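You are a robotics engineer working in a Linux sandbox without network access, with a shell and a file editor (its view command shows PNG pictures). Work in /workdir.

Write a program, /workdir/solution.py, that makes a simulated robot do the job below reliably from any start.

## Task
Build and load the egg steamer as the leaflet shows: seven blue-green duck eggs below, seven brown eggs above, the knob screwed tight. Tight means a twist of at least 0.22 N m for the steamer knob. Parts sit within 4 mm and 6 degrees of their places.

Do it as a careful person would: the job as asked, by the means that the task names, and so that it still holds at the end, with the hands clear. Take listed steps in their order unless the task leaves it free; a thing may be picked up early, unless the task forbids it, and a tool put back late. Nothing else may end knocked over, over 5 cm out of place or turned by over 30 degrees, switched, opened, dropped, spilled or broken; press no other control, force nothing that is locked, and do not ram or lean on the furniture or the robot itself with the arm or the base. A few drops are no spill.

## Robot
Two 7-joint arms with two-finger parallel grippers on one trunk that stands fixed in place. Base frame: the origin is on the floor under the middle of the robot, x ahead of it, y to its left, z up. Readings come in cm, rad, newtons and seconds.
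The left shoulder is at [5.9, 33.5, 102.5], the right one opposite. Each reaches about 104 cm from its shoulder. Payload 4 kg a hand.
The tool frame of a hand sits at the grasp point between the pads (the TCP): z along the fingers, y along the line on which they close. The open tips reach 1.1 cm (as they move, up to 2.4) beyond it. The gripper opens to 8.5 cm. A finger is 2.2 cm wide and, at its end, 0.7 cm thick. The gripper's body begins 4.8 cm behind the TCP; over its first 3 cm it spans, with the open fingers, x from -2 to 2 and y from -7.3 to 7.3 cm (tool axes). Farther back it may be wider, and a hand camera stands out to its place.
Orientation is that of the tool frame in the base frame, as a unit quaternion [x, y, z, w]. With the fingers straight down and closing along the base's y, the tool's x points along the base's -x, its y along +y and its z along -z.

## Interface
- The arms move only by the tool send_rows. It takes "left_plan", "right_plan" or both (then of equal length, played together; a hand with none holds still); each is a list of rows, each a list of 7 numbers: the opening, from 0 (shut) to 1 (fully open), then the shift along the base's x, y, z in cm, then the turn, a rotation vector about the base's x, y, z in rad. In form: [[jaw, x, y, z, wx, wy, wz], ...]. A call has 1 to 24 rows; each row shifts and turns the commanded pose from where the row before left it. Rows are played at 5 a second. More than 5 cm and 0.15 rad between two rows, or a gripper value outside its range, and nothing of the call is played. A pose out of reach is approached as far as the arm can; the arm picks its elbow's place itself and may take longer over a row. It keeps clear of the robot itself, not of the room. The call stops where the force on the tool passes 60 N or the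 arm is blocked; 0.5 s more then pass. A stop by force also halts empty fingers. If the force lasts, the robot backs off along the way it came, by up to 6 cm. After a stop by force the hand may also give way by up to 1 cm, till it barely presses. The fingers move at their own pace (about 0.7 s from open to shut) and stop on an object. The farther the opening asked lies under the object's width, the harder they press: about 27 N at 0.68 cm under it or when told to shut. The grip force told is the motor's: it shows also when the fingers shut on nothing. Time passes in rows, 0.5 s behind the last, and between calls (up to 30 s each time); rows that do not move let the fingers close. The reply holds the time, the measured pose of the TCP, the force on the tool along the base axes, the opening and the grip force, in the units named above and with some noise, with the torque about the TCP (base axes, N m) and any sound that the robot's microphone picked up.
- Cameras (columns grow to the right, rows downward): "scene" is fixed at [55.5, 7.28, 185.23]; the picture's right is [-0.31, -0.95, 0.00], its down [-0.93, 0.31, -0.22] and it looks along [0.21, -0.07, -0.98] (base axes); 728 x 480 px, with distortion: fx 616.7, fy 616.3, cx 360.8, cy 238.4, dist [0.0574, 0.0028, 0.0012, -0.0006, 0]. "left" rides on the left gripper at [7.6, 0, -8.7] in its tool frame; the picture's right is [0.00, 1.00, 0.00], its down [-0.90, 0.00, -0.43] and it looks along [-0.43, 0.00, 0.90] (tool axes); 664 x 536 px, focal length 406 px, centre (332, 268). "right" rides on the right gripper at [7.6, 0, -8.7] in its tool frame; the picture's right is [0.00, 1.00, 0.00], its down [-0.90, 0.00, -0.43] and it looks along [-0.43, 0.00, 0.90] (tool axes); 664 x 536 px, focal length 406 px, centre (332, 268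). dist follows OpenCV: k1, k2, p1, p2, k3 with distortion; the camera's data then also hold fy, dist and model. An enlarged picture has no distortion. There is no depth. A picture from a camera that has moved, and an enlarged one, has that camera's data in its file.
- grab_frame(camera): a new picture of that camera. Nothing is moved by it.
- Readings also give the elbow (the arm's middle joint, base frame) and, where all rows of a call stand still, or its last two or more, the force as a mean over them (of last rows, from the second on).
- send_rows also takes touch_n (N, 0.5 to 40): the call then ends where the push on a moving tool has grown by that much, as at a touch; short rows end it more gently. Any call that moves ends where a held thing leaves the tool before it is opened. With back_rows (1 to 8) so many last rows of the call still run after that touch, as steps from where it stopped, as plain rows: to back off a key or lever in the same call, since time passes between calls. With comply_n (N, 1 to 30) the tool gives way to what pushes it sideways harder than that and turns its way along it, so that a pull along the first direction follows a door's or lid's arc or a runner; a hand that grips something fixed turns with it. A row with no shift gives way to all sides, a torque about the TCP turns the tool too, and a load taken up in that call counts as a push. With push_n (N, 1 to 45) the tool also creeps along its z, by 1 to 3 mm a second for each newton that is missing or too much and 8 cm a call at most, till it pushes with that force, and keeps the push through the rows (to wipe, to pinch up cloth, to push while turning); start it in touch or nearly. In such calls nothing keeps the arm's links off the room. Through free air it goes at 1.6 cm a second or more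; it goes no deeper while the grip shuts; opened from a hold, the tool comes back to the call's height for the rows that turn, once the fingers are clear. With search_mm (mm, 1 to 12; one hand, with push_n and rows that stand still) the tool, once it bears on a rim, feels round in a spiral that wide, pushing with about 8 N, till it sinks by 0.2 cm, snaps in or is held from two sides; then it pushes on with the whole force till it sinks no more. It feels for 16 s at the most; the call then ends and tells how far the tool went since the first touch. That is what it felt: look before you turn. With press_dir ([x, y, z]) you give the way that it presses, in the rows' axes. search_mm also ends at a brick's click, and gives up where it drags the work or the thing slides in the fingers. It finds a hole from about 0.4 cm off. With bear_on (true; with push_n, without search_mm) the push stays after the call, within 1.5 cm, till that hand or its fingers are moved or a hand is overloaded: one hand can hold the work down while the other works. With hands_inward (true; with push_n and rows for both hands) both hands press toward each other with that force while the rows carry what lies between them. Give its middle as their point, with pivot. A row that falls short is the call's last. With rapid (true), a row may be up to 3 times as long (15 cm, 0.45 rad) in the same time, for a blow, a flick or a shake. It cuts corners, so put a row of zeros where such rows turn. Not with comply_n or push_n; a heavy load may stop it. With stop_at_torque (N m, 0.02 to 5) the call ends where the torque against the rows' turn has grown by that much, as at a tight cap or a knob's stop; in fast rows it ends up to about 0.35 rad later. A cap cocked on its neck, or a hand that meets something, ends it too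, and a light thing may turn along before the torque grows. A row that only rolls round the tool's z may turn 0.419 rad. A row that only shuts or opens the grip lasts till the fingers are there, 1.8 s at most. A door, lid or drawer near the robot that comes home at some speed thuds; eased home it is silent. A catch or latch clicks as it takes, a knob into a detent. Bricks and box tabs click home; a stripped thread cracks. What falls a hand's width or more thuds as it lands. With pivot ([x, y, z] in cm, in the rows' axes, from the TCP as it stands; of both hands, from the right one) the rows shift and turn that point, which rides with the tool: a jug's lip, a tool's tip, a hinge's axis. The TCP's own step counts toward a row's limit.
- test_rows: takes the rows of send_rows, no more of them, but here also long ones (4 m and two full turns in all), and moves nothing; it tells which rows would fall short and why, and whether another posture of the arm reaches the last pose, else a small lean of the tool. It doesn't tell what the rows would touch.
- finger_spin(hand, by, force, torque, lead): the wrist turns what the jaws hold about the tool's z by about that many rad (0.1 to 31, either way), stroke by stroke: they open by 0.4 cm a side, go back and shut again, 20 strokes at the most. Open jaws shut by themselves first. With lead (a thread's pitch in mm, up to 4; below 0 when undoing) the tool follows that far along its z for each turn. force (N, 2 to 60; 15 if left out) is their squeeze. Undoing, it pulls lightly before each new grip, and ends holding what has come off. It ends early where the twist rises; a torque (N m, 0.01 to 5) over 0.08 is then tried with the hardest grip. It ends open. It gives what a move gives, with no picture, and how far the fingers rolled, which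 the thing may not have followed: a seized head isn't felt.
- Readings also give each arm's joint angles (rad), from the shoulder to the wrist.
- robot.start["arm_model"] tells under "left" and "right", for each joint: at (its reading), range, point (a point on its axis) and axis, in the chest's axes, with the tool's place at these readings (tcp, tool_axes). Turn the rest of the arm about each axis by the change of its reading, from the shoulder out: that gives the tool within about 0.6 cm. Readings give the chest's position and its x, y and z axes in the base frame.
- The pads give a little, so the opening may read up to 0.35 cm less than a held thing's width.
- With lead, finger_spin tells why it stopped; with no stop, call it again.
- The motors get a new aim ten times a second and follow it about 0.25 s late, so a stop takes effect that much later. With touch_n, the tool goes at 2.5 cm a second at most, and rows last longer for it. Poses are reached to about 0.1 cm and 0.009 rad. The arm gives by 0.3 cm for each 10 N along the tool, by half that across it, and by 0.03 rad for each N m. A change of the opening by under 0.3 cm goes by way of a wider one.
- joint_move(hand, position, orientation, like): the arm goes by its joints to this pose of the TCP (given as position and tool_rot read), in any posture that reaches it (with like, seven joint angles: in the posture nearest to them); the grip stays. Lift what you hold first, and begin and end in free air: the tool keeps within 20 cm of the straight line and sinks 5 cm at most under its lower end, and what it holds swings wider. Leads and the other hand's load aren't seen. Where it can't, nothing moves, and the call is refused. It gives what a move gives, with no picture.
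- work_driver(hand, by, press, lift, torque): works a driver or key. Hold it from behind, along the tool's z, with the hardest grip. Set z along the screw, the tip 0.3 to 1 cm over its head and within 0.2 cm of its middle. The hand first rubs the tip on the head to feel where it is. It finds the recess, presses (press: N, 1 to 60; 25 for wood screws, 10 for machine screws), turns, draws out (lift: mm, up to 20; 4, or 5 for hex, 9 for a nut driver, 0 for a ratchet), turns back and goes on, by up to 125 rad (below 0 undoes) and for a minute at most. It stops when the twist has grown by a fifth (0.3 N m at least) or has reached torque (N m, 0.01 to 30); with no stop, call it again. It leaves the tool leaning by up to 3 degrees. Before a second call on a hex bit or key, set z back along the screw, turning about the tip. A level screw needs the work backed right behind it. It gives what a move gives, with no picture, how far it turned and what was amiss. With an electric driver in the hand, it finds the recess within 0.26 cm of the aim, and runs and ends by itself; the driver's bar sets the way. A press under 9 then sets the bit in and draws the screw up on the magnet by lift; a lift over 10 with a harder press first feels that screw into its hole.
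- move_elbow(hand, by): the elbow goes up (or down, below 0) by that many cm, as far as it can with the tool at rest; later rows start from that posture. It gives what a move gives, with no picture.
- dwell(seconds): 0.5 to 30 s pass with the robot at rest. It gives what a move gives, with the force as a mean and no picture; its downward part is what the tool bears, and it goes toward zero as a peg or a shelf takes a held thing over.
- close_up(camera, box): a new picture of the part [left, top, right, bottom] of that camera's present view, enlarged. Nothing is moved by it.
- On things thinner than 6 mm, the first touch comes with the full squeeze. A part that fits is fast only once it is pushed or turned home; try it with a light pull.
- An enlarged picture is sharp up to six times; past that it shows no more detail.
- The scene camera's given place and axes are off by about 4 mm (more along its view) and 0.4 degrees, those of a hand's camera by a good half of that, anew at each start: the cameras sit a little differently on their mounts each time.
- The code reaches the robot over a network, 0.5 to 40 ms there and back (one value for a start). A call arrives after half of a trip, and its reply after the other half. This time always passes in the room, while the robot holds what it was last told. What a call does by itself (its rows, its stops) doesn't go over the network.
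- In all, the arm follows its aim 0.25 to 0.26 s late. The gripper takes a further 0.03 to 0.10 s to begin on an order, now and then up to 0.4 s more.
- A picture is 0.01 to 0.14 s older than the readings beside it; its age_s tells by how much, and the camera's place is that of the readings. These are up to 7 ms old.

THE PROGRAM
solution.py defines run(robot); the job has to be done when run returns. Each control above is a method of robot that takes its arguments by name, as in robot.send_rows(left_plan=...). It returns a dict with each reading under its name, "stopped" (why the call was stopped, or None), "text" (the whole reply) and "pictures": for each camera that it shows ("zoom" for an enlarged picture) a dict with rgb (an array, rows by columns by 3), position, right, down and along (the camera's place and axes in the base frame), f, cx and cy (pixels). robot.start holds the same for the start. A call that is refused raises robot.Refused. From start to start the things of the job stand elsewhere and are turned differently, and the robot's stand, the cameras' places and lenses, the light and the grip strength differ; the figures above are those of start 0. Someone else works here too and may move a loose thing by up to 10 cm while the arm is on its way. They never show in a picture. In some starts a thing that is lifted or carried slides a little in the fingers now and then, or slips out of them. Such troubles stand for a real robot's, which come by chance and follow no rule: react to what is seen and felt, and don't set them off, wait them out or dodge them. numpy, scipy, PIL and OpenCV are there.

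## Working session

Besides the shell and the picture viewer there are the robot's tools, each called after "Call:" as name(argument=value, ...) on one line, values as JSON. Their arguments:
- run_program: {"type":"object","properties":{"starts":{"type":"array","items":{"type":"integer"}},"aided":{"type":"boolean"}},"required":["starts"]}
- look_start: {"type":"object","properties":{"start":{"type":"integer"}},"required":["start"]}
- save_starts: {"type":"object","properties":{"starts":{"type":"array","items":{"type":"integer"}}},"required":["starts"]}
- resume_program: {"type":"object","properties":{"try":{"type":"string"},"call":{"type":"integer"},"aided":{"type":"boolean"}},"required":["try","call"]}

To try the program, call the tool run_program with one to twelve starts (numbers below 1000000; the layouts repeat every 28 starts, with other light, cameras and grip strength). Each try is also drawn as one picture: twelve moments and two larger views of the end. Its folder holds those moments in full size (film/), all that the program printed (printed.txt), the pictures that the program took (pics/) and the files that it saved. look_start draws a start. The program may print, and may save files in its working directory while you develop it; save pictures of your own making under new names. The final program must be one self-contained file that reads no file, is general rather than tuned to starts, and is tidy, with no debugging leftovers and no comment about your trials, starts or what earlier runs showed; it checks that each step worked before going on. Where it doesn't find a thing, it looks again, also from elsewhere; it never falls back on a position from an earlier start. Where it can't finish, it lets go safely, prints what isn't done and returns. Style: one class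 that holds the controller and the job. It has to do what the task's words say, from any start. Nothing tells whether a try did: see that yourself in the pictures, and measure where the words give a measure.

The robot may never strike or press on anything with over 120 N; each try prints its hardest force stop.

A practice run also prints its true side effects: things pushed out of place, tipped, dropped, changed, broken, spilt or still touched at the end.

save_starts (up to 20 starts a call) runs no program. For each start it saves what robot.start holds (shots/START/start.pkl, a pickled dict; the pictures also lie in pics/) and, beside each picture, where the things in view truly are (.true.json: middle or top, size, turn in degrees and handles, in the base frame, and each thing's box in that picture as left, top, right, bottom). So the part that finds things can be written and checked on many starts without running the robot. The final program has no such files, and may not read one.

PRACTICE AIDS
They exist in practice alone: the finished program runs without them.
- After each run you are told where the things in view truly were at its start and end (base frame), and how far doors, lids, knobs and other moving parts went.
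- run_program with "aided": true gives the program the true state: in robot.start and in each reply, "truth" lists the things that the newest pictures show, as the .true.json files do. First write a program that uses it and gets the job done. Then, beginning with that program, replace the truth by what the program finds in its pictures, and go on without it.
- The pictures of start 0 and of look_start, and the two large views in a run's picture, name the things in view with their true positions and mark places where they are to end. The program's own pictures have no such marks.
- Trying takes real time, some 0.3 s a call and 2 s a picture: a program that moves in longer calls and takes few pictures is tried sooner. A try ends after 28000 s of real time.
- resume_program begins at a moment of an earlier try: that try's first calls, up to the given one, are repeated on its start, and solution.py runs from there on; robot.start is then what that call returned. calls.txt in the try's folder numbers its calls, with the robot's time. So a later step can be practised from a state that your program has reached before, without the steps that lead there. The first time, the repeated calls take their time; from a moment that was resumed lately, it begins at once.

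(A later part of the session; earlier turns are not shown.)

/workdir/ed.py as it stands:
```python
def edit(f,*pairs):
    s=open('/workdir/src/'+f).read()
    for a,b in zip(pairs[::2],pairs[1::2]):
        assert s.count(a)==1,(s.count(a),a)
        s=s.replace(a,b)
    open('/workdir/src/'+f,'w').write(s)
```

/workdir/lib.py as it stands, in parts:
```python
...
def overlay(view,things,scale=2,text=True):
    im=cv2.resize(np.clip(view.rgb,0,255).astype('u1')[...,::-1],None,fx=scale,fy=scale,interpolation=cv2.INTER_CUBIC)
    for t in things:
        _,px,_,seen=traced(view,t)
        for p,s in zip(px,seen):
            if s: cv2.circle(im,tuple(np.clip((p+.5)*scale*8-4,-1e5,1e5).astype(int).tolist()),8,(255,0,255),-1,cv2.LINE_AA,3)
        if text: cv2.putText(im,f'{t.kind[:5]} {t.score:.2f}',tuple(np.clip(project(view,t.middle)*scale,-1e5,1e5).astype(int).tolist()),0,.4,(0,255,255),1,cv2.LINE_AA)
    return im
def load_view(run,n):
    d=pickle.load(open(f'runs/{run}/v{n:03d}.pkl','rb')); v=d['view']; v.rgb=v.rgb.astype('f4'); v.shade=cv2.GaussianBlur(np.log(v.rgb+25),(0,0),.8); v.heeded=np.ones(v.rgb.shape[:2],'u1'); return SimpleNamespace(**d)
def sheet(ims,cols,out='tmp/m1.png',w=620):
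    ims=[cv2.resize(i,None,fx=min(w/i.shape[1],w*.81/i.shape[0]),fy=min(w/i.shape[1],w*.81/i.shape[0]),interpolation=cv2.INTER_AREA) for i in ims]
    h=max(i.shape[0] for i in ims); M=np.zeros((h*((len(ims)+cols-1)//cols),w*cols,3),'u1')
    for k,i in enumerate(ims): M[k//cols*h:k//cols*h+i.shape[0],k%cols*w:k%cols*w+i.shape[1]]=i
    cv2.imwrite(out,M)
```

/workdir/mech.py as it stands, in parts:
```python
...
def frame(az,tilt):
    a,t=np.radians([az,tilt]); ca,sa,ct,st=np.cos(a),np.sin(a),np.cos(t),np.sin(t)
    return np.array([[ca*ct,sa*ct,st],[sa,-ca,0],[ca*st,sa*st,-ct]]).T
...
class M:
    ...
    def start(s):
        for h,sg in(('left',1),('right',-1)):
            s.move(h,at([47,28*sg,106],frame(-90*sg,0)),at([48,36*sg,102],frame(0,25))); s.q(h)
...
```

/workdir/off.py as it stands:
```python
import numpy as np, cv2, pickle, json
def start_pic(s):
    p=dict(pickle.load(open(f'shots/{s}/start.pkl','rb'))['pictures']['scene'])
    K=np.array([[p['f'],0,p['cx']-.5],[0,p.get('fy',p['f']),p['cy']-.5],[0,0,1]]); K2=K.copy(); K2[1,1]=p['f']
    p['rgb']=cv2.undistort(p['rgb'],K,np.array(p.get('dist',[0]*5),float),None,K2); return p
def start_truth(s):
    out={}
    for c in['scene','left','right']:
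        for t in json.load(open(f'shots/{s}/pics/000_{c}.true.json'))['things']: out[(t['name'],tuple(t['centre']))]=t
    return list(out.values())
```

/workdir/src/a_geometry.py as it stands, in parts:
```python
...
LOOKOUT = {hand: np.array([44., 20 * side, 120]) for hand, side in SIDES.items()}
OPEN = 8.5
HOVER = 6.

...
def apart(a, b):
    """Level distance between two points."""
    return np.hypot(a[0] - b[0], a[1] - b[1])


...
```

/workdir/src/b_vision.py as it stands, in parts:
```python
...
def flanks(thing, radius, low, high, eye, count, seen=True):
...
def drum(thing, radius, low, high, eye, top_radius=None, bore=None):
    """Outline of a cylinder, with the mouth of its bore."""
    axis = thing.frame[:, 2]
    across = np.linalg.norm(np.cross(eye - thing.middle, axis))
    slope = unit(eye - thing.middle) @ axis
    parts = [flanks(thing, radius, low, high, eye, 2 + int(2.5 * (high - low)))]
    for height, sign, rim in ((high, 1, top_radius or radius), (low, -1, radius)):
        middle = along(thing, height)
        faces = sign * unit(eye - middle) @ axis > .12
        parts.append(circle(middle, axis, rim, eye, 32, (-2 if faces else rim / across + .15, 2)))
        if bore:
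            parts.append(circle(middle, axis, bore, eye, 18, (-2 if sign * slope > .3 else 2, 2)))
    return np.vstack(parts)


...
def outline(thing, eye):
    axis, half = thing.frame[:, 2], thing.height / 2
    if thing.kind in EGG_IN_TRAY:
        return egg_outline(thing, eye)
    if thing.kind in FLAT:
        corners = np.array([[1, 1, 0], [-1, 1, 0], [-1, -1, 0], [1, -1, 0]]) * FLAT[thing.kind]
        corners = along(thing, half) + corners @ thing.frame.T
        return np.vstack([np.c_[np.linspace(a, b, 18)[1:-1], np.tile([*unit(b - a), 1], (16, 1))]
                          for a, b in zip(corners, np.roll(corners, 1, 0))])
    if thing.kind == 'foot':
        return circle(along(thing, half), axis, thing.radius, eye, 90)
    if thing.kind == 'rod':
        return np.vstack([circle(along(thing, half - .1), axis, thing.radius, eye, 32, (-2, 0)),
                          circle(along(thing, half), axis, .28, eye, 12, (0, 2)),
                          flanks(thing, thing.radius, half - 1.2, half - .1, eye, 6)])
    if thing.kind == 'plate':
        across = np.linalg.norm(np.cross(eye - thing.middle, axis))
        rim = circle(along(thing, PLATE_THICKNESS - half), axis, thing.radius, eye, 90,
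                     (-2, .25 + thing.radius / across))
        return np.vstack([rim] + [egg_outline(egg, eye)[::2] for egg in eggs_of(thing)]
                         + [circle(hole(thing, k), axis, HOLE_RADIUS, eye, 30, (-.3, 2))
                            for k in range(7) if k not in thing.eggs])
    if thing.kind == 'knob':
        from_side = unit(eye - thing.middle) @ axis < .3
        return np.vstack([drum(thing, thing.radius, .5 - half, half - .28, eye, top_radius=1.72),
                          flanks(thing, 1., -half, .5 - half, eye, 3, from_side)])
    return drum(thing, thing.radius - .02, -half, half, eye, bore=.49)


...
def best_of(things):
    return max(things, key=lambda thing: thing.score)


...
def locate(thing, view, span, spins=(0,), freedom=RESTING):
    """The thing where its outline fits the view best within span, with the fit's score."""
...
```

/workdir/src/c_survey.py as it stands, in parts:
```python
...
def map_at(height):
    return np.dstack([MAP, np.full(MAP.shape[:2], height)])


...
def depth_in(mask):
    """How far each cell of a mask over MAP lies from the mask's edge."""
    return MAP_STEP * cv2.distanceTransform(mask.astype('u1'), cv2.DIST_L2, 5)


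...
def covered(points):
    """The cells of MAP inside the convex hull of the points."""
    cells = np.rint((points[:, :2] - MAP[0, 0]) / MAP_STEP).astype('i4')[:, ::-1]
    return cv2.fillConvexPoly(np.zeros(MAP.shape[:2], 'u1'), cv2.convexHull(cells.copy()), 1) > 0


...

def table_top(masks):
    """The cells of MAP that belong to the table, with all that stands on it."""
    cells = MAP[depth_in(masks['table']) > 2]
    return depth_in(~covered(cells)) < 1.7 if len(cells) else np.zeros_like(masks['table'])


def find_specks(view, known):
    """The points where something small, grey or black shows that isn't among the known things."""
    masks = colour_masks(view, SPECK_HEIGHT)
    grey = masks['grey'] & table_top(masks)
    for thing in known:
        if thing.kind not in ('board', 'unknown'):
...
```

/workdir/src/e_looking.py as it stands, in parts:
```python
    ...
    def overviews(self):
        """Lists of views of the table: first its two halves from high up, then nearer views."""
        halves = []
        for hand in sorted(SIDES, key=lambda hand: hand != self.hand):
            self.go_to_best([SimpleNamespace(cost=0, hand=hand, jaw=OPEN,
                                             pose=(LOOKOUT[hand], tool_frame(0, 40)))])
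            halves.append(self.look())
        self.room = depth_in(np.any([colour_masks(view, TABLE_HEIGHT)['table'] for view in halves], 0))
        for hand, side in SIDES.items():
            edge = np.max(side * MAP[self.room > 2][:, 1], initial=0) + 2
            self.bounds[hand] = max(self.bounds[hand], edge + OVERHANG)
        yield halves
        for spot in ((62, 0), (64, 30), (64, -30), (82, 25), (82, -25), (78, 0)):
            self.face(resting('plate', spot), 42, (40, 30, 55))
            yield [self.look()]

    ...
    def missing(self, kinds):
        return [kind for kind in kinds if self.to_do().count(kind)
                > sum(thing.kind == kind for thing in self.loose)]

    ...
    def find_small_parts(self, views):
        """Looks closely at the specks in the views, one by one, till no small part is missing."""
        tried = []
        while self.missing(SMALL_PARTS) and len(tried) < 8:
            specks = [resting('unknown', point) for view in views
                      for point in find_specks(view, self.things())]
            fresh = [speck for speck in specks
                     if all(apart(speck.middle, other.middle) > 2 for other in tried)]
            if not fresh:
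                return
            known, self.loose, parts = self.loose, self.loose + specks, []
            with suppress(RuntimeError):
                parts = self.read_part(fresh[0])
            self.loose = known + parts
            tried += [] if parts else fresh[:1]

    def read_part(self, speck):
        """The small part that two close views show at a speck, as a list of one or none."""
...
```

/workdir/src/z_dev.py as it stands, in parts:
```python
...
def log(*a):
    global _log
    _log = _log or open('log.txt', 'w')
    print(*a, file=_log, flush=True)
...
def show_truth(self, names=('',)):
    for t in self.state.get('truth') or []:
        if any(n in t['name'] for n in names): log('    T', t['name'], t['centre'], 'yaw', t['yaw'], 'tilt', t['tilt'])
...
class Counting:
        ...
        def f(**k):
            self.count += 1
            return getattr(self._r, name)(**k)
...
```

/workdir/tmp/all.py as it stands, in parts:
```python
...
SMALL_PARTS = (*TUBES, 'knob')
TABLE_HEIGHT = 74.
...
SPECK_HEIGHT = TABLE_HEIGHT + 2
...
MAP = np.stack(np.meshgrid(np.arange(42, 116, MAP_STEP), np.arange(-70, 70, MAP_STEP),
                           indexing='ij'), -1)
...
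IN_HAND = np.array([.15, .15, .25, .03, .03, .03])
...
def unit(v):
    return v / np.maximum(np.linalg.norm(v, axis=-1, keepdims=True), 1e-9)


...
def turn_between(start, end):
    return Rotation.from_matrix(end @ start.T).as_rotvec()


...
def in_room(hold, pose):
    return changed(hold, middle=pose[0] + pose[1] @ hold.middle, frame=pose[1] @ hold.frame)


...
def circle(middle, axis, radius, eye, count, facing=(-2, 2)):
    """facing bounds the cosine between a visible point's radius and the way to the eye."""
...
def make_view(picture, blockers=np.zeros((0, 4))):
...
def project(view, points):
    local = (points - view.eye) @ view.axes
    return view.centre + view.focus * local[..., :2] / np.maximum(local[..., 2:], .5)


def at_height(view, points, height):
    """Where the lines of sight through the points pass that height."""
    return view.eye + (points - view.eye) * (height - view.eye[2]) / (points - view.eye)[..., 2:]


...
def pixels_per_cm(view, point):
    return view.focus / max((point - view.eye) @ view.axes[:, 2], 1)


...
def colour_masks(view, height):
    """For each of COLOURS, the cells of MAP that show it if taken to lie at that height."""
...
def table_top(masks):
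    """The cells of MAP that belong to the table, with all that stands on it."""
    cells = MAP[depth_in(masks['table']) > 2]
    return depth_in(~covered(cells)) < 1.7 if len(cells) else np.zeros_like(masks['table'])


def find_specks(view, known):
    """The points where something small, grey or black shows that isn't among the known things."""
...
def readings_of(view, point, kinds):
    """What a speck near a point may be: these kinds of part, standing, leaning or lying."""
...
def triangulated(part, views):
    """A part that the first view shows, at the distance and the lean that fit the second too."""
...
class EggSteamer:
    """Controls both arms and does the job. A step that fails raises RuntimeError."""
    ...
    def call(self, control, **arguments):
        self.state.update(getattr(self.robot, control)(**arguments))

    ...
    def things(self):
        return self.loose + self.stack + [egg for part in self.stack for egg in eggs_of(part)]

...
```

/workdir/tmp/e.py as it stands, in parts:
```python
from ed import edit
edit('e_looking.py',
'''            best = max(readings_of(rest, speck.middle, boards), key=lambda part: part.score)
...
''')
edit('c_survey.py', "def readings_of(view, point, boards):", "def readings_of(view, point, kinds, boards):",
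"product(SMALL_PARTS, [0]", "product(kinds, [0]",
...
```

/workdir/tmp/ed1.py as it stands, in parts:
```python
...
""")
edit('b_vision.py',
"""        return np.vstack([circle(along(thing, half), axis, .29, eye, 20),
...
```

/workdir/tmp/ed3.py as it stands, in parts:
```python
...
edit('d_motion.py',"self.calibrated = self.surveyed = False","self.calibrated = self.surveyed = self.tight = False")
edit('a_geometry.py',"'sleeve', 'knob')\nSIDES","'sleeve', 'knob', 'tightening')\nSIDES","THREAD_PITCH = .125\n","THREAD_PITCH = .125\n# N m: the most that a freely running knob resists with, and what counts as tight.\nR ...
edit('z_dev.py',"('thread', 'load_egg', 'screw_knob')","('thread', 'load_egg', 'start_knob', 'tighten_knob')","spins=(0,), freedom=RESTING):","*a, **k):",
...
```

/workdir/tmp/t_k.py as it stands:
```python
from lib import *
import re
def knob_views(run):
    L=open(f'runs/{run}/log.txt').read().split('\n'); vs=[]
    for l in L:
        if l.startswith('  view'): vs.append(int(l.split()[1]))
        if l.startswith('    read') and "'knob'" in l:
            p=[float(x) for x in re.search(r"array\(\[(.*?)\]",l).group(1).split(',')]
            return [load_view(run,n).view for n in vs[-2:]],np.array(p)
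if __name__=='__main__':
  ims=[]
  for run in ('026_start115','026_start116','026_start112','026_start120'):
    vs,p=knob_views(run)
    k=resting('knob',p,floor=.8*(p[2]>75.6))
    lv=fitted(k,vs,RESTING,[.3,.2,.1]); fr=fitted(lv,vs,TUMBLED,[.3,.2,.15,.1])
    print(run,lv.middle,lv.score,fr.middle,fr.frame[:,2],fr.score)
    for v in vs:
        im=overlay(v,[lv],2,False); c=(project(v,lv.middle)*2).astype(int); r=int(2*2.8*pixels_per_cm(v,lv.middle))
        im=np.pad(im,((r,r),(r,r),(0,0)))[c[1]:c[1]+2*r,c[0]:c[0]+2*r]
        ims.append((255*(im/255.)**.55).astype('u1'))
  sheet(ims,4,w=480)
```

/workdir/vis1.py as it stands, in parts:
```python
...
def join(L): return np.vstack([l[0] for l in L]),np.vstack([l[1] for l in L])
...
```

```bash
cd /workdir && cat > tmp/e1.py <<'EOF'
from ed import edit
edit('b_vision.py','drum(thing, thing.radius, .5 - half, half - .28, eye, top_radius=1.72)','drum(thing, thing.radius, .54 - half, half - .33, eye, top_radius=1.67)')
EOF
./py tmp/e1.py; cat > tmp/t_k3.py <<'EOF'
from lib import *
import sys
sys.path.insert(0,'tmp')
from t_k import knob_views
for run in sorted(glob.glob('runs/026_*'))+sorted(glob.glob('runs/025_*')):
    run=run[5:]
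    vs,p=knob_views(run)
    R=readings_of(vs[0],p+[.5,.5,0],['knob'])
    k=best_of([triangulated(r,vs) for r in R[:3]])
    print(run,k.middle,np.degrees(np.arccos(k.frame[2,2])).round(1),round(k.score,2))
for run in sorted(glob.glob('runs/022_*')):
    L=open(run+'/log.txt').read().split('\n'); n=0
    for l in L:
        if l.startswith('  view'): n=int(l.split()[1])
        if l.startswith('    hold knob'):
            d=load_view(run[5:],n); t=in_room(d.held,d.pose); f=locate(t,d.view,.5,freedom=IN_HAND)
            print(run,n,f.middle-t.middle,np.degrees(turn_between(t.frame,f.frame)),round(f.score,2))
EOF
./py tmp/t_k3.py
```

```text
026_start112 [68.37 -4.26 75.95] 0.0 0.79
026_start113 [ 72.5  -16.26  75.15] 0.0 0.82
026_start114 [64.19  5.69 75.95] 0.0 0.83
026_start115 [52.86 -5.85 75.15] 0.0 0.79
026_start116 [53.91 20.62 75.15] 0.0 0.75
026_start117 [65.75  9.32 75.15] 0.0 0.7
026_start118 [58.33  6.11 75.15] 0.0 0.79
026_start119 [53.46 -5.23 75.15] 0.0 0.76
026_start120 [ 55.98 -22.13  75.35] 27.1 0.66
026_start121 [58.66 -7.86 75.15] 0.0 0.8
026_start123 [53.26 -4.27 75.15] 0.0 0.81
026_start125 [54.72 -3.81 75.15] 0.0 0.8
025_start64 [ 55.92 -22.02  75.56] 36.0 0.8
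025_start66 [ 53.56 -16.18  75.15] 0.0 0.8
025_start68 [56.95  5.04 75.95] 0.0 0.78
runs/022_start60 73 [-0.   -0.05  0.32] [ 0.31 -0.23  0.  ] 0.88
runs/022_start64 73 [0.12 0.1  0.04] [0.22 0.22 0.  ] 0.76
runs/022_start65 76 [-0.13 -0.01  0.21] [-0.03 -0.05  0.  ] 0.81
runs/022_start67 74 [-0.14 -0.06  0.29] [ 0.02 -0.34 -0.  ] 0.84
runs/022_start69 73 [-0.07  0.02  0.35] [ 0.08 -0.12  0.  ] 0.94
runs/022_start85 72 [-0.04 -0.04  0.28] [ 0.32 -0.08  0.  ] 0.9
runs/022_start86 73 [-0.02 -0.03  0.27] [ 0.03 -0.02 -0.  ] 0.9
runs/022_start95 74 [-0.06 -0.    0.26] [-0.05 -0.01  0.  ] 0.87
```

```bash
cd /workdir && cat > tmp/t_s.py <<'EOF'
from lib import *
import sys,re
# specks in the second pair of lookout views, against the parts finally found
ims=[]
for run in sys.argv[1:]:
    L=open(f'runs/{run}/log.txt').read()
    parts=[(m.group(1),np.array([float(x) for x in m.group(2).split(',')])) for m in re.finditer(r"\('([a-z ]+)', array\(\[(.*?)\]",L)]
    d=load_view(run,11); known=[t for t in d.loose if t.kind!='unknown']+d.stack
    for n in (9,10):
        v=load_view(run,n).view
        sp=find_specks(v,known); im=overlay(v,[],1)
        out=[]
        for i,p in enumerate(sp):
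            dd=[np.linalg.norm(np.cross(q-v.eye,unit(p-v.eye))) for _,q in parts]
            out.append(parts[np.argmin(dd)][0][:3] if min(dd)<2.5 else f'({p[0]:.0f},{p[1]:.0f})')
            c=project(v,p).astype(int).tolist(); cv2.circle(im,c,9,(255,0,255),1); cv2.putText(im,str(i),(c[0]+9,c[1]),0,.4,(0,255,255))
        print(run[-3:],n,' '.join(out)); ims.append(im)
sheet(ims[:6],2,w=900)
EOF
./py tmp/t_s.py 026_start115 $(cd runs; ls -d 026_* | grep -v 115)
```

```text
115 9 (102,-2) (101,1) kno (99,8) (100,3) sle (98,13) lon (98,15) sho (104,-3) (100,-4) (97,18) (102,3) (103,0) kno (99,10) (99,-1)
115 10 sle lon kno
112 9 (103,2) (103,4) kno (103,7) (103,10) sle (103,14) (103,17) lon (103,19) sho (104,0) (103,22) kno (101,0) kno
112 10 kno sle lon sho kno
113 9 kno sle sle lon sho
113 10 sle kno sle sho lon kno
114 9 kno sle (103,7) (103,10) (103,12) lon (103,15) (103,17) kno (103,20)
114 10 kno sle lon sho kno kno
116 9 (102,12) (102,14) (101,17) (101,20) sle (100,23) (104,10) (101,10) lon (100,26) sho (104,13) (100,13) sle (104,16)
116 10 kno lon sho sle lon kno kno
117 9 (101,10) (100,12) (99,19) kno (103,8) (98,22) (99,14) sle (99,8) (98,24) (103,12) lon sho (98,10) (98,26) (98,17) (102,14) (101,6) sle (100,17) kno
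117 10 kno sle lon sho kno
118 9 kno sle (104,16) sho (104,18) lon lon (103,20) kno (60,8)
118 10 kno sle sho lon kno kno lon
119 9 kno sle lon sho
119 10 kno lon sho sle kno
120 9 kno sle sho (57,-20) kno sho
120 10 kno sho lon kno
121 9 kno sle lon sho sle
121 10 kno sle sho lon kno
123 9 (101,10) (101,13) kno (100,20) (100,15) sle (103,9) (100,22) (100,8) (100,25) (99,18) (98,11) sho lon (103,12) (99,28) (102,15) (56,-6) lon kno (56,-3) (56,2)
123 10 kno lon sho sle (58,-10) kno
125 9 kno sle sho lon kno (56,-1)
125 10 sho kno lon kno
```

```bash
cd /workdir && cat > tmp/t_k4.py <<'EOF'
from lib import *
ims=[]
for run,n in (('022_start69',73),('022_start85',72)):
    d=load_view(run,n); t=in_room(d.held,d.pose); v=d.view
    im=overlay(v,[t],2,False); c=(project(v,t.middle)*2).astype(int); r=int(2*2.6*pixels_per_cm(v,t.middle))
    im=np.pad(im,((r,r),(r,r),(0,0)))[c[1]:c[1]+2*r,c[0]:c[0]+2*r]
    ims.append((255*(im/255.)**.55).astype('u1'))
sheet(ims,2,w=800)
EOF
./py tmp/t_k4.py; grep -h -A8 "hold knob" runs/022_start{69,85,60}/log.txt | grep -v "close_up\|view" | sed 's/ q\[[^]]*\]//; s/ e\[[^]]*\]//' | cut -c1-200
```

```text
    hold knob [-0.6   0.    1.47] score 0.94 -> d [ 0.12 -0.03 -0.22] turn [0.05 0.07 0.05]
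    find rod score 0.66 at [78.    0.94 83.12] d [ 0.01 -0.05 -0.  ] turn [-0.  0.  0.]
  t=828.4 send_ l n=6 [77.55  0.87 95.18] [11. 45. -0.] F[0.2, 0.4, -0.9] T[0.0, 0.02, 0.03] w3.55 g33.7  
  t=829.7 send_ l n=10 [77.53  0.77 94.87] [11. 45. -0.] F[-0.1, -0.2, -0.2] T[0.02, -0.01, -0.01] w3.55 g33.6 {'touch_n': 2.5} ['stopped in row 4 (left hand): the force ']
  t=833.6 send_ l n=3 [77.34  0.78 94.35] [11. 45.  0.] F[0.2, -0.1, -0.2] T[0.04, 0.02, 0.02] w3.55 g33.9 {'push_n': 4, 'search_mm': 3, 'press_dir': [0, 0, -1]} ['the left tool went since the first t
  t=837.5 send_ l n=12 [77.66  1.55 94.36] [-59.  45.  -0.] F[0.7, 2.7, 0.2] T[0.03, -0.03, 0.01] w3.55 g33.7 {'stop_at_torque': 0.13} 
  t=838.4 send_ l n=1 [77.55  1.35 94.39] [-59.  45.  -0.] F[1.2, 0.4, 0.0] T[0.0, 0.02, -0.01] w4.92 g0.1  
--
    hold knob [-0.48  0.    1.57] score 0.90 -> d [ 0.1  -0.01 -0.18] turn [0.07 0.24 0.07]
    find rod score 0.53 at [75.82  3.02 83.12] d [-0.01  0.01 -0.  ] turn [-0.  0.  0.]
  t=783.7 send_ r n=6 [75.49  2.37 95.21] [63. 45. -0.] F[0.3, -0.4, -0.3] T[-0.02, -0.04, 0.01] w3.57 g26.4  
  t=785.4 send_ r n=10 [75.43  2.35 94.33] [63. 45. -0.] F[-0.5, 0.2, 0.3] T[0.05, 0.05, -0.01] w3.57 g25.7 {'touch_n': 2.5} ['stopped in row 6 (right hand): the force']
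  t=796.0 send_ r n=3 [75.45  2.36 94.32] [63. 45. -0.] F[0.3, -0.6, 1.5] T[-0.02, 0.02, -0.03] w3.57 g26.3 {'push_n': 4, 'search_mm': 3, 'press_dir': [0, 0, -1]} ['the right tool went since the first
  t=799.0 send_ r n=12 [75.06  3.1  94.31] [-8. 45. -0.] F[0.5, 0.7, 0.1] T[0.01, 0.01, 0.0] w3.57 g26.2 {'stop_at_torque': 0.13} 
  t=799.9 send_ r n=1 [75.06  3.1  94.32] [-8. 45. -0.] F[0.3, 0.5, 0.1] T[-0.02, -0.01, 0.04] w4.95 g0.0  
--
    hold knob [-0.61  0.    1.49] score 0.91 -> d [ 0.13  0.02 -0.19] turn [0.   0.28 0.  ]
    find rod score 0.57 at [76.27  8.85 83.12] d [ 0.02  0.04 -0.  ] turn [-0.  0. -0.]
  t=894.2 send_ r n=6 [76.    8.39 95.19] [66. 45. -0.] F[0.5, -0.3, 0.1] T[-0.03, 0.01, -0.06] w3.55 g19.8  
  t=895.5 send_ r n=10 [76.02  8.39 94.88] [66. 45. -0.] F[0.6, -0.4, -0.7] T[0.02, 0.02, -0.02] w3.55 g20.0 {'touch_n': 2.5} ['stopped in row 4 (right hand): the force']
  t=901.2 send_ r n=3 [76.01  8.3  94.38] [66. 45. -0.] F[-0.4, -0.9, 0.1] T[-0.01, -0.05, -0.01] w3.55 g19.6 {'push_n': 4, 'search_mm': 3, 'press_dir': [0, 0, -1]} ['the right tool went since the fir
  t=904.1 send_ r n=12 [75.81  8.9  94.36] [-4. 45.  0.] F[-0.6, 0.9, -2.4] T[0.02, 0.03, -0.05] w3.49 g18.6 {'stop_at_torque': 0.13} 
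  t=905.1 send_ r n=1 [75.79  8.89 94.5 ] [-4. 45.  0.] F[-0.2, -0.1, -0.3] T[0.0, 0.01, -0.03] w5.0 g0.1  
```

View /workdir/tmp/m1.png

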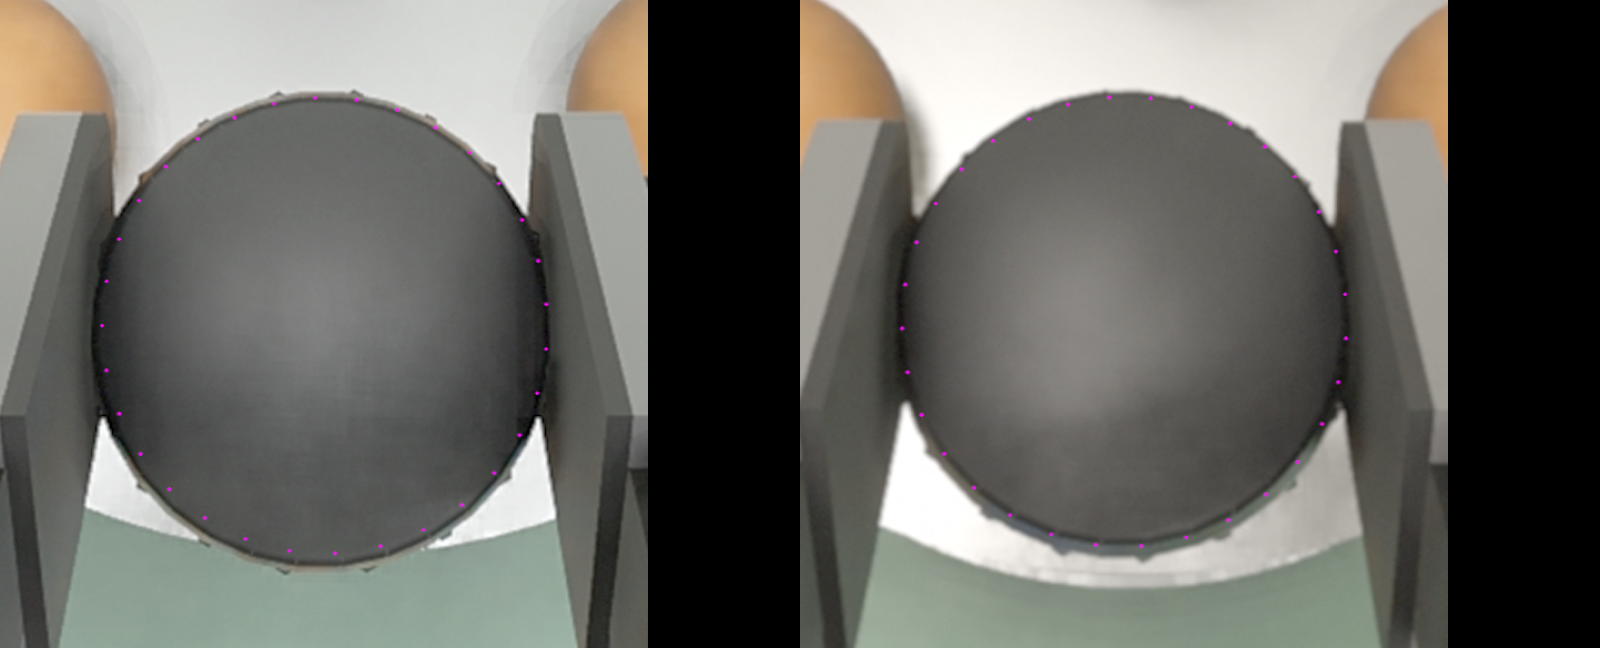

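```bash
cd /workdir && cat > tmp/e1.py <<'EOF'
from ed import edit
edit('b_vision.py','''        from_side = unit(eye - thing.middle) @ axis < .3
        return np.vstack([drum(thing, thing.radius, .54 - half, half - .33, eye, top_radius=1.67),
                          flanks(thing, 1., -half, .5 - half, eye, 3, from_side)])
''','''        slope = unit(eye - thing.middle) @ axis
        cap = np.interp(slope, (.88, .98), (1.67, 1.72))
        return np.vstack([drum(thing, thing.radius, .54 - half, half - .33, eye, top_radius=cap),
                          flanks(thing, 1., -half, .5 - half, eye, 3, slope < .3)])
''')
EOF
./py tmp/e1.py; ./py tmp/t_k3.py | tail -12
```

```text
026_start125 [54.72 -3.81 75.15] 0.0 0.8
025_start64 [ 55.98 -22.06  75.47] 36.9 0.74
025_start66 [ 53.56 -16.18  75.15] 0.0 0.8
025_start68 [56.95  5.04 75.95] 0.0 0.79
runs/022_start60 73 [ 0.01 -0.02  0.05] [ 0.2 -0.1  0. ] 0.94
runs/022_start64 73 [ 0.16  0.09 -0.17] [0.15 0.3  0.  ] 0.68
runs/022_start65 76 [-0.12  0.   -0.03] [-0.15  0.02  0.  ] 0.85
runs/022_start67 74 [-0.11 -0.05  0.02] [ 0.07 -0.12 -0.  ] 0.89
runs/022_start69 73 [-0.04  0.02  0.07] [-0.01 -0.05  0.  ] 0.95
runs/022_start85 72 [-0.02 -0.01  0.01] [ 0.09 -0.03  0.  ] 0.94
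runs/022_start86 73 [-0.01 -0.01 -0.01] [-0.03  0.02  0.  ] 0.89
runs/022_start95 74 [-0.05 -0.    0.04] [ 0.07 -0.04 -0.  ] 0.92
```

```bash
cd /workdir && cat > tmp/t_s2.py <<'EOF'
from lib import *
import sys
ims=[]
for a in sys.argv[1:]:
    run,n=a.split(':'); v=load_view(run,int(n)).view
    m=colour_masks(v,76); top_=table_top(m)
    im=np.zeros((*MAP.shape[:2],3),'u1'); im[top_]=(60,0,0); im[m['table']]+=np.array((0,90,0),'u1'); im[m['grey']]=(120,120,120); im[m['grey']&top_]=255
    ims+=[overlay(v,[],1),im[::-1,::-1].copy()]
sheet(ims,2,w=900)
EOF
./py tmp/t_s2.py 026_start115:9 026_start115:10
```

```text
(no output)
```

View /workdir/tmp/m1.png

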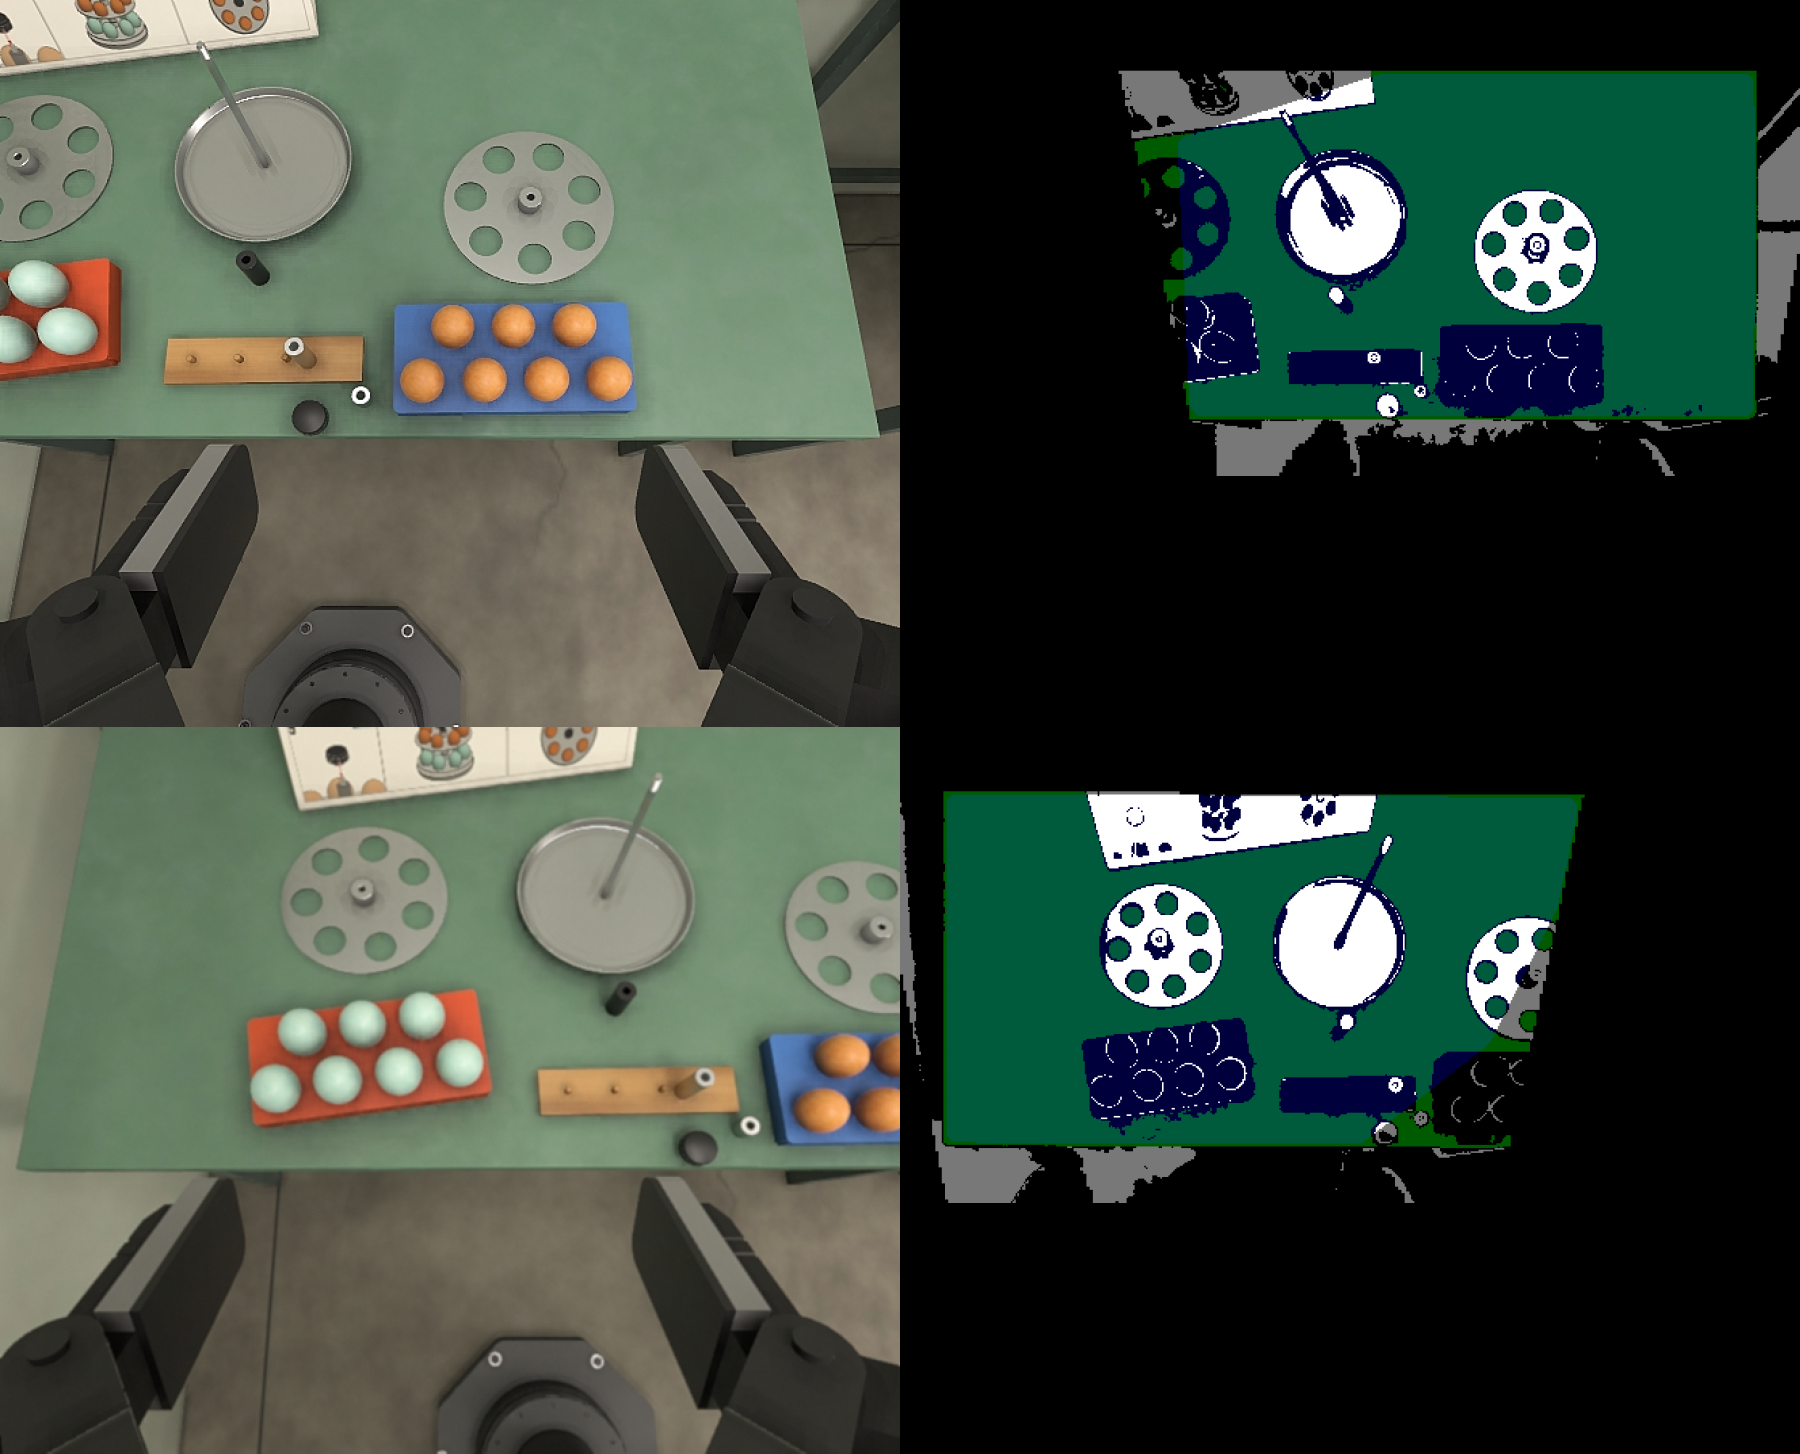

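```bash
cd /workdir && cat > tmp/e1.py <<'EOF'
from ed import edit
edit('c_survey.py','''def table_top(masks):
    """The cells of MAP that belong to the table, with all that stands on it."""
    cells = MAP[depth_in(masks['table']) > 2]
    return depth_in(~covered(cells)) < 1.7 if len(cells) else np.zeros_like(masks['table'])


def find_specks(view, known):
    """The points where something small, grey or black shows that isn't among the known things."""
    masks = colour_masks(view, SPECK_HEIGHT)
    grey = masks['grey'] & table_top(masks)
''','''def find_specks(view, table, known):
    """Where something small and grey or black shows on the table, apart from the known things."""
    grey = colour_masks(view, SPECK_HEIGHT)['grey']
    grey &= depth_in(~covered(at_height(view, table, SPECK_HEIGHT))) < 1.7
''')
edit('e_looking.py','''        tried = []
        while self.missing(SMALL_PARTS) and len(tried) < 8:''','''        table, tried = map_at(TABLE_HEIGHT)[self.room > 2], []
        while self.missing(SMALL_PARTS) and len(tried) < 10:''',
'find_specks(view, self.things())','find_specks(view, table, self.things())')
EOF
./py tmp/e1.py; sed -i 's/    for n in (9,10):/    room=depth_in(np.any([colour_masks(load_view(run,n).view,74)["table"] for n in (9,10)],0))\n    for n in (9,10):/; s/find_specks(v,known)/find_specks(v,map_at(74.)[room>2],known)/' tmp/t_s.py;  ./py tmp/t_s.py $(cd runs; ls -d 026_* 025_*)
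```

```text
t64 9 kno sle sho (58,-12) (57,-20) sho
t64 10 kno sho lon kno kno
t66 9 kno sle sho lon kno (56,-14)
t66 10 sle kno lon sho kno (60,-14)
t68 9 kno sle sho lon kno
t68 10 kno lon sle sho kno
112 9 kno sle lon sho kno kno
112 10 kno sle lon sho kno
113 9 kno sle sle lon sho
113 10 sle kno sle sho lon kno
114 9 kno sle lon kno
114 10 kno sle (75,69) (78,70) (72,69) (80,70) lon sho (70,68) kno kno
115 9 kno sle lon sho kno
115 10 sle kno lon sho kno
116 9 kno sle lon sho (56,15) lon kno sle
116 10 kno lon sho sle lon kno kno
117 9 kno sle lon sho sle kno
117 10 kno sle lon sho kno
118 9 (104,33) (104,28) kno (104,31) (104,21) (104,25) (104,18) (104,16) sle sho (105,36) lon lon kno (102,36) (102,23) (60,8)
118 10 kno sle sho lon kno kno lon
119 9 kno (86,-70) (88,-70) (83,-70) (91,-70) sle lon (79,-69) sho (76,-69) (97,-69) (74,-68)
119 10 kno lon sho sle kno
120 9 kno sle sho (57,-20) kno sho
120 10 kno sho lon kno kno
121 9 kno sle lon sho sle
121 10 kno sle sho lon kno
123 9 kno sle sho lon (56,-6) lon kno (56,-3) (56,2)
123 10 kno lon sho sle (58,-10) kno
125 9 kno sle sho lon kno (56,-1)
125 10 sho kno lon sle kno
```

```bash
cd /workdir && cat > tmp/e1.py <<'EOF'
from ed import edit
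edit('e_looking.py','''            known, self.loose, parts = self.loose, self.loose + specks, []
            with suppress(RuntimeError):
                parts = self.read_part(fresh[0])
            self.loose = known + parts
            tried += [] if parts else fresh[:1]
''','''            speck = min(fresh, key=lambda speck: apart(speck.middle, LOOK_SPOTS[0]) > 40)
            known, self.loose, parts = self.loose, self.loose + specks, []
            with suppress(RuntimeError):
                parts = self.read_part(speck)
            self.loose = known + parts
            tried += [] if parts else [speck]
''','''        for spot in ((62, 0), (64, 30), (64, -30), (82, 25), (82, -25), (78, 0)):
''','''        for spot in LOOK_SPOTS:
''')
edit('a_geometry.py','OPEN = 8.5\n','LOOK_SPOTS = (62, 0), (64, 30), (64, -30), (82, 25), (82, -25), (78, 0)\nOPEN = 8.5\n')
EOF
./py tmp/e1.py; cat > tmp/x_knob.py <<'EOF'
_res = EggSteamer.resistance
def _resist(self, knob):
    r = _res(self, knob)
    if 'truth' in self.robot.start:
        c = project(make_view(self.robot.start['pictures']['scene']), knob.middle)
        self.call('close_up', camera='scene', box=[int(v) for v in (*(c - 25), *(c + 25))]); show_truth(self, ('knob',))
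    return r
EggSteamer.resistance = _resist
EOF
grep -h "T .*knob" runs/022_*/log.txt | tail -8; ./mk tmp/x_knob.py
```

```text
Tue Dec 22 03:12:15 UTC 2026
```

```bash
cd /workdir && tail -22 runs/022_start60/log.txt | cut -c1-120; ./mk
```

```text
    T hen egg [73.6, 2.7, 85.8] yaw 130.0 tilt 92
  t=1195.9 close_up scene
    T egg plate [76.3, 8.9, 78.0] yaw -126.0 tilt 0
    T hen egg [83.0, 7.5, 85.8] yaw -6.0 tilt 90
    T hen egg [76.3, 15.6, 85.8] yaw 116.0 tilt 90
    T hen egg [81.6, 13.2, 85.8] yaw 46.0 tilt 90
    T hen egg [79.5, 2.8, 85.8] yaw -18.0 tilt 89
    T hen egg [73.6, 2.7, 85.8] yaw 130.0 tilt 92
  t=1195.9 close_up scene
    T egg plate [76.3, 8.9, 78.0] yaw -126.0 tilt 0
    T hen egg [83.0, 7.5, 85.8] yaw -6.0 tilt 90
    T hen egg [76.3, 15.6, 85.8] yaw 116.0 tilt 90
    T hen egg [81.6, 13.2, 85.8] yaw 46.0 tilt 90
    T hen egg [79.5, 2.8, 85.8] yaw -18.0 tilt 89
    T hen egg [73.6, 2.7, 85.8] yaw 130.0 tilt 92
  t=1195.9 close_up scene
    T egg plate [76.3, 8.9, 78.0] yaw -126.0 tilt 0
    T hen egg [83.0, 7.5, 85.8] yaw -6.0 tilt 90
    T hen egg [76.3, 15.6, 85.8] yaw 116.0 tilt 90
    T hen egg [81.6, 13.2, 85.8] yaw 46.0 tilt 90
    T hen egg [79.5, 2.8, 85.8] yaw -18.0 tilt 89
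    T hen egg [73.6, 2.7, 85.8] yaw 130.0 tilt 92
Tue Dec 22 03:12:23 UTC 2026
```

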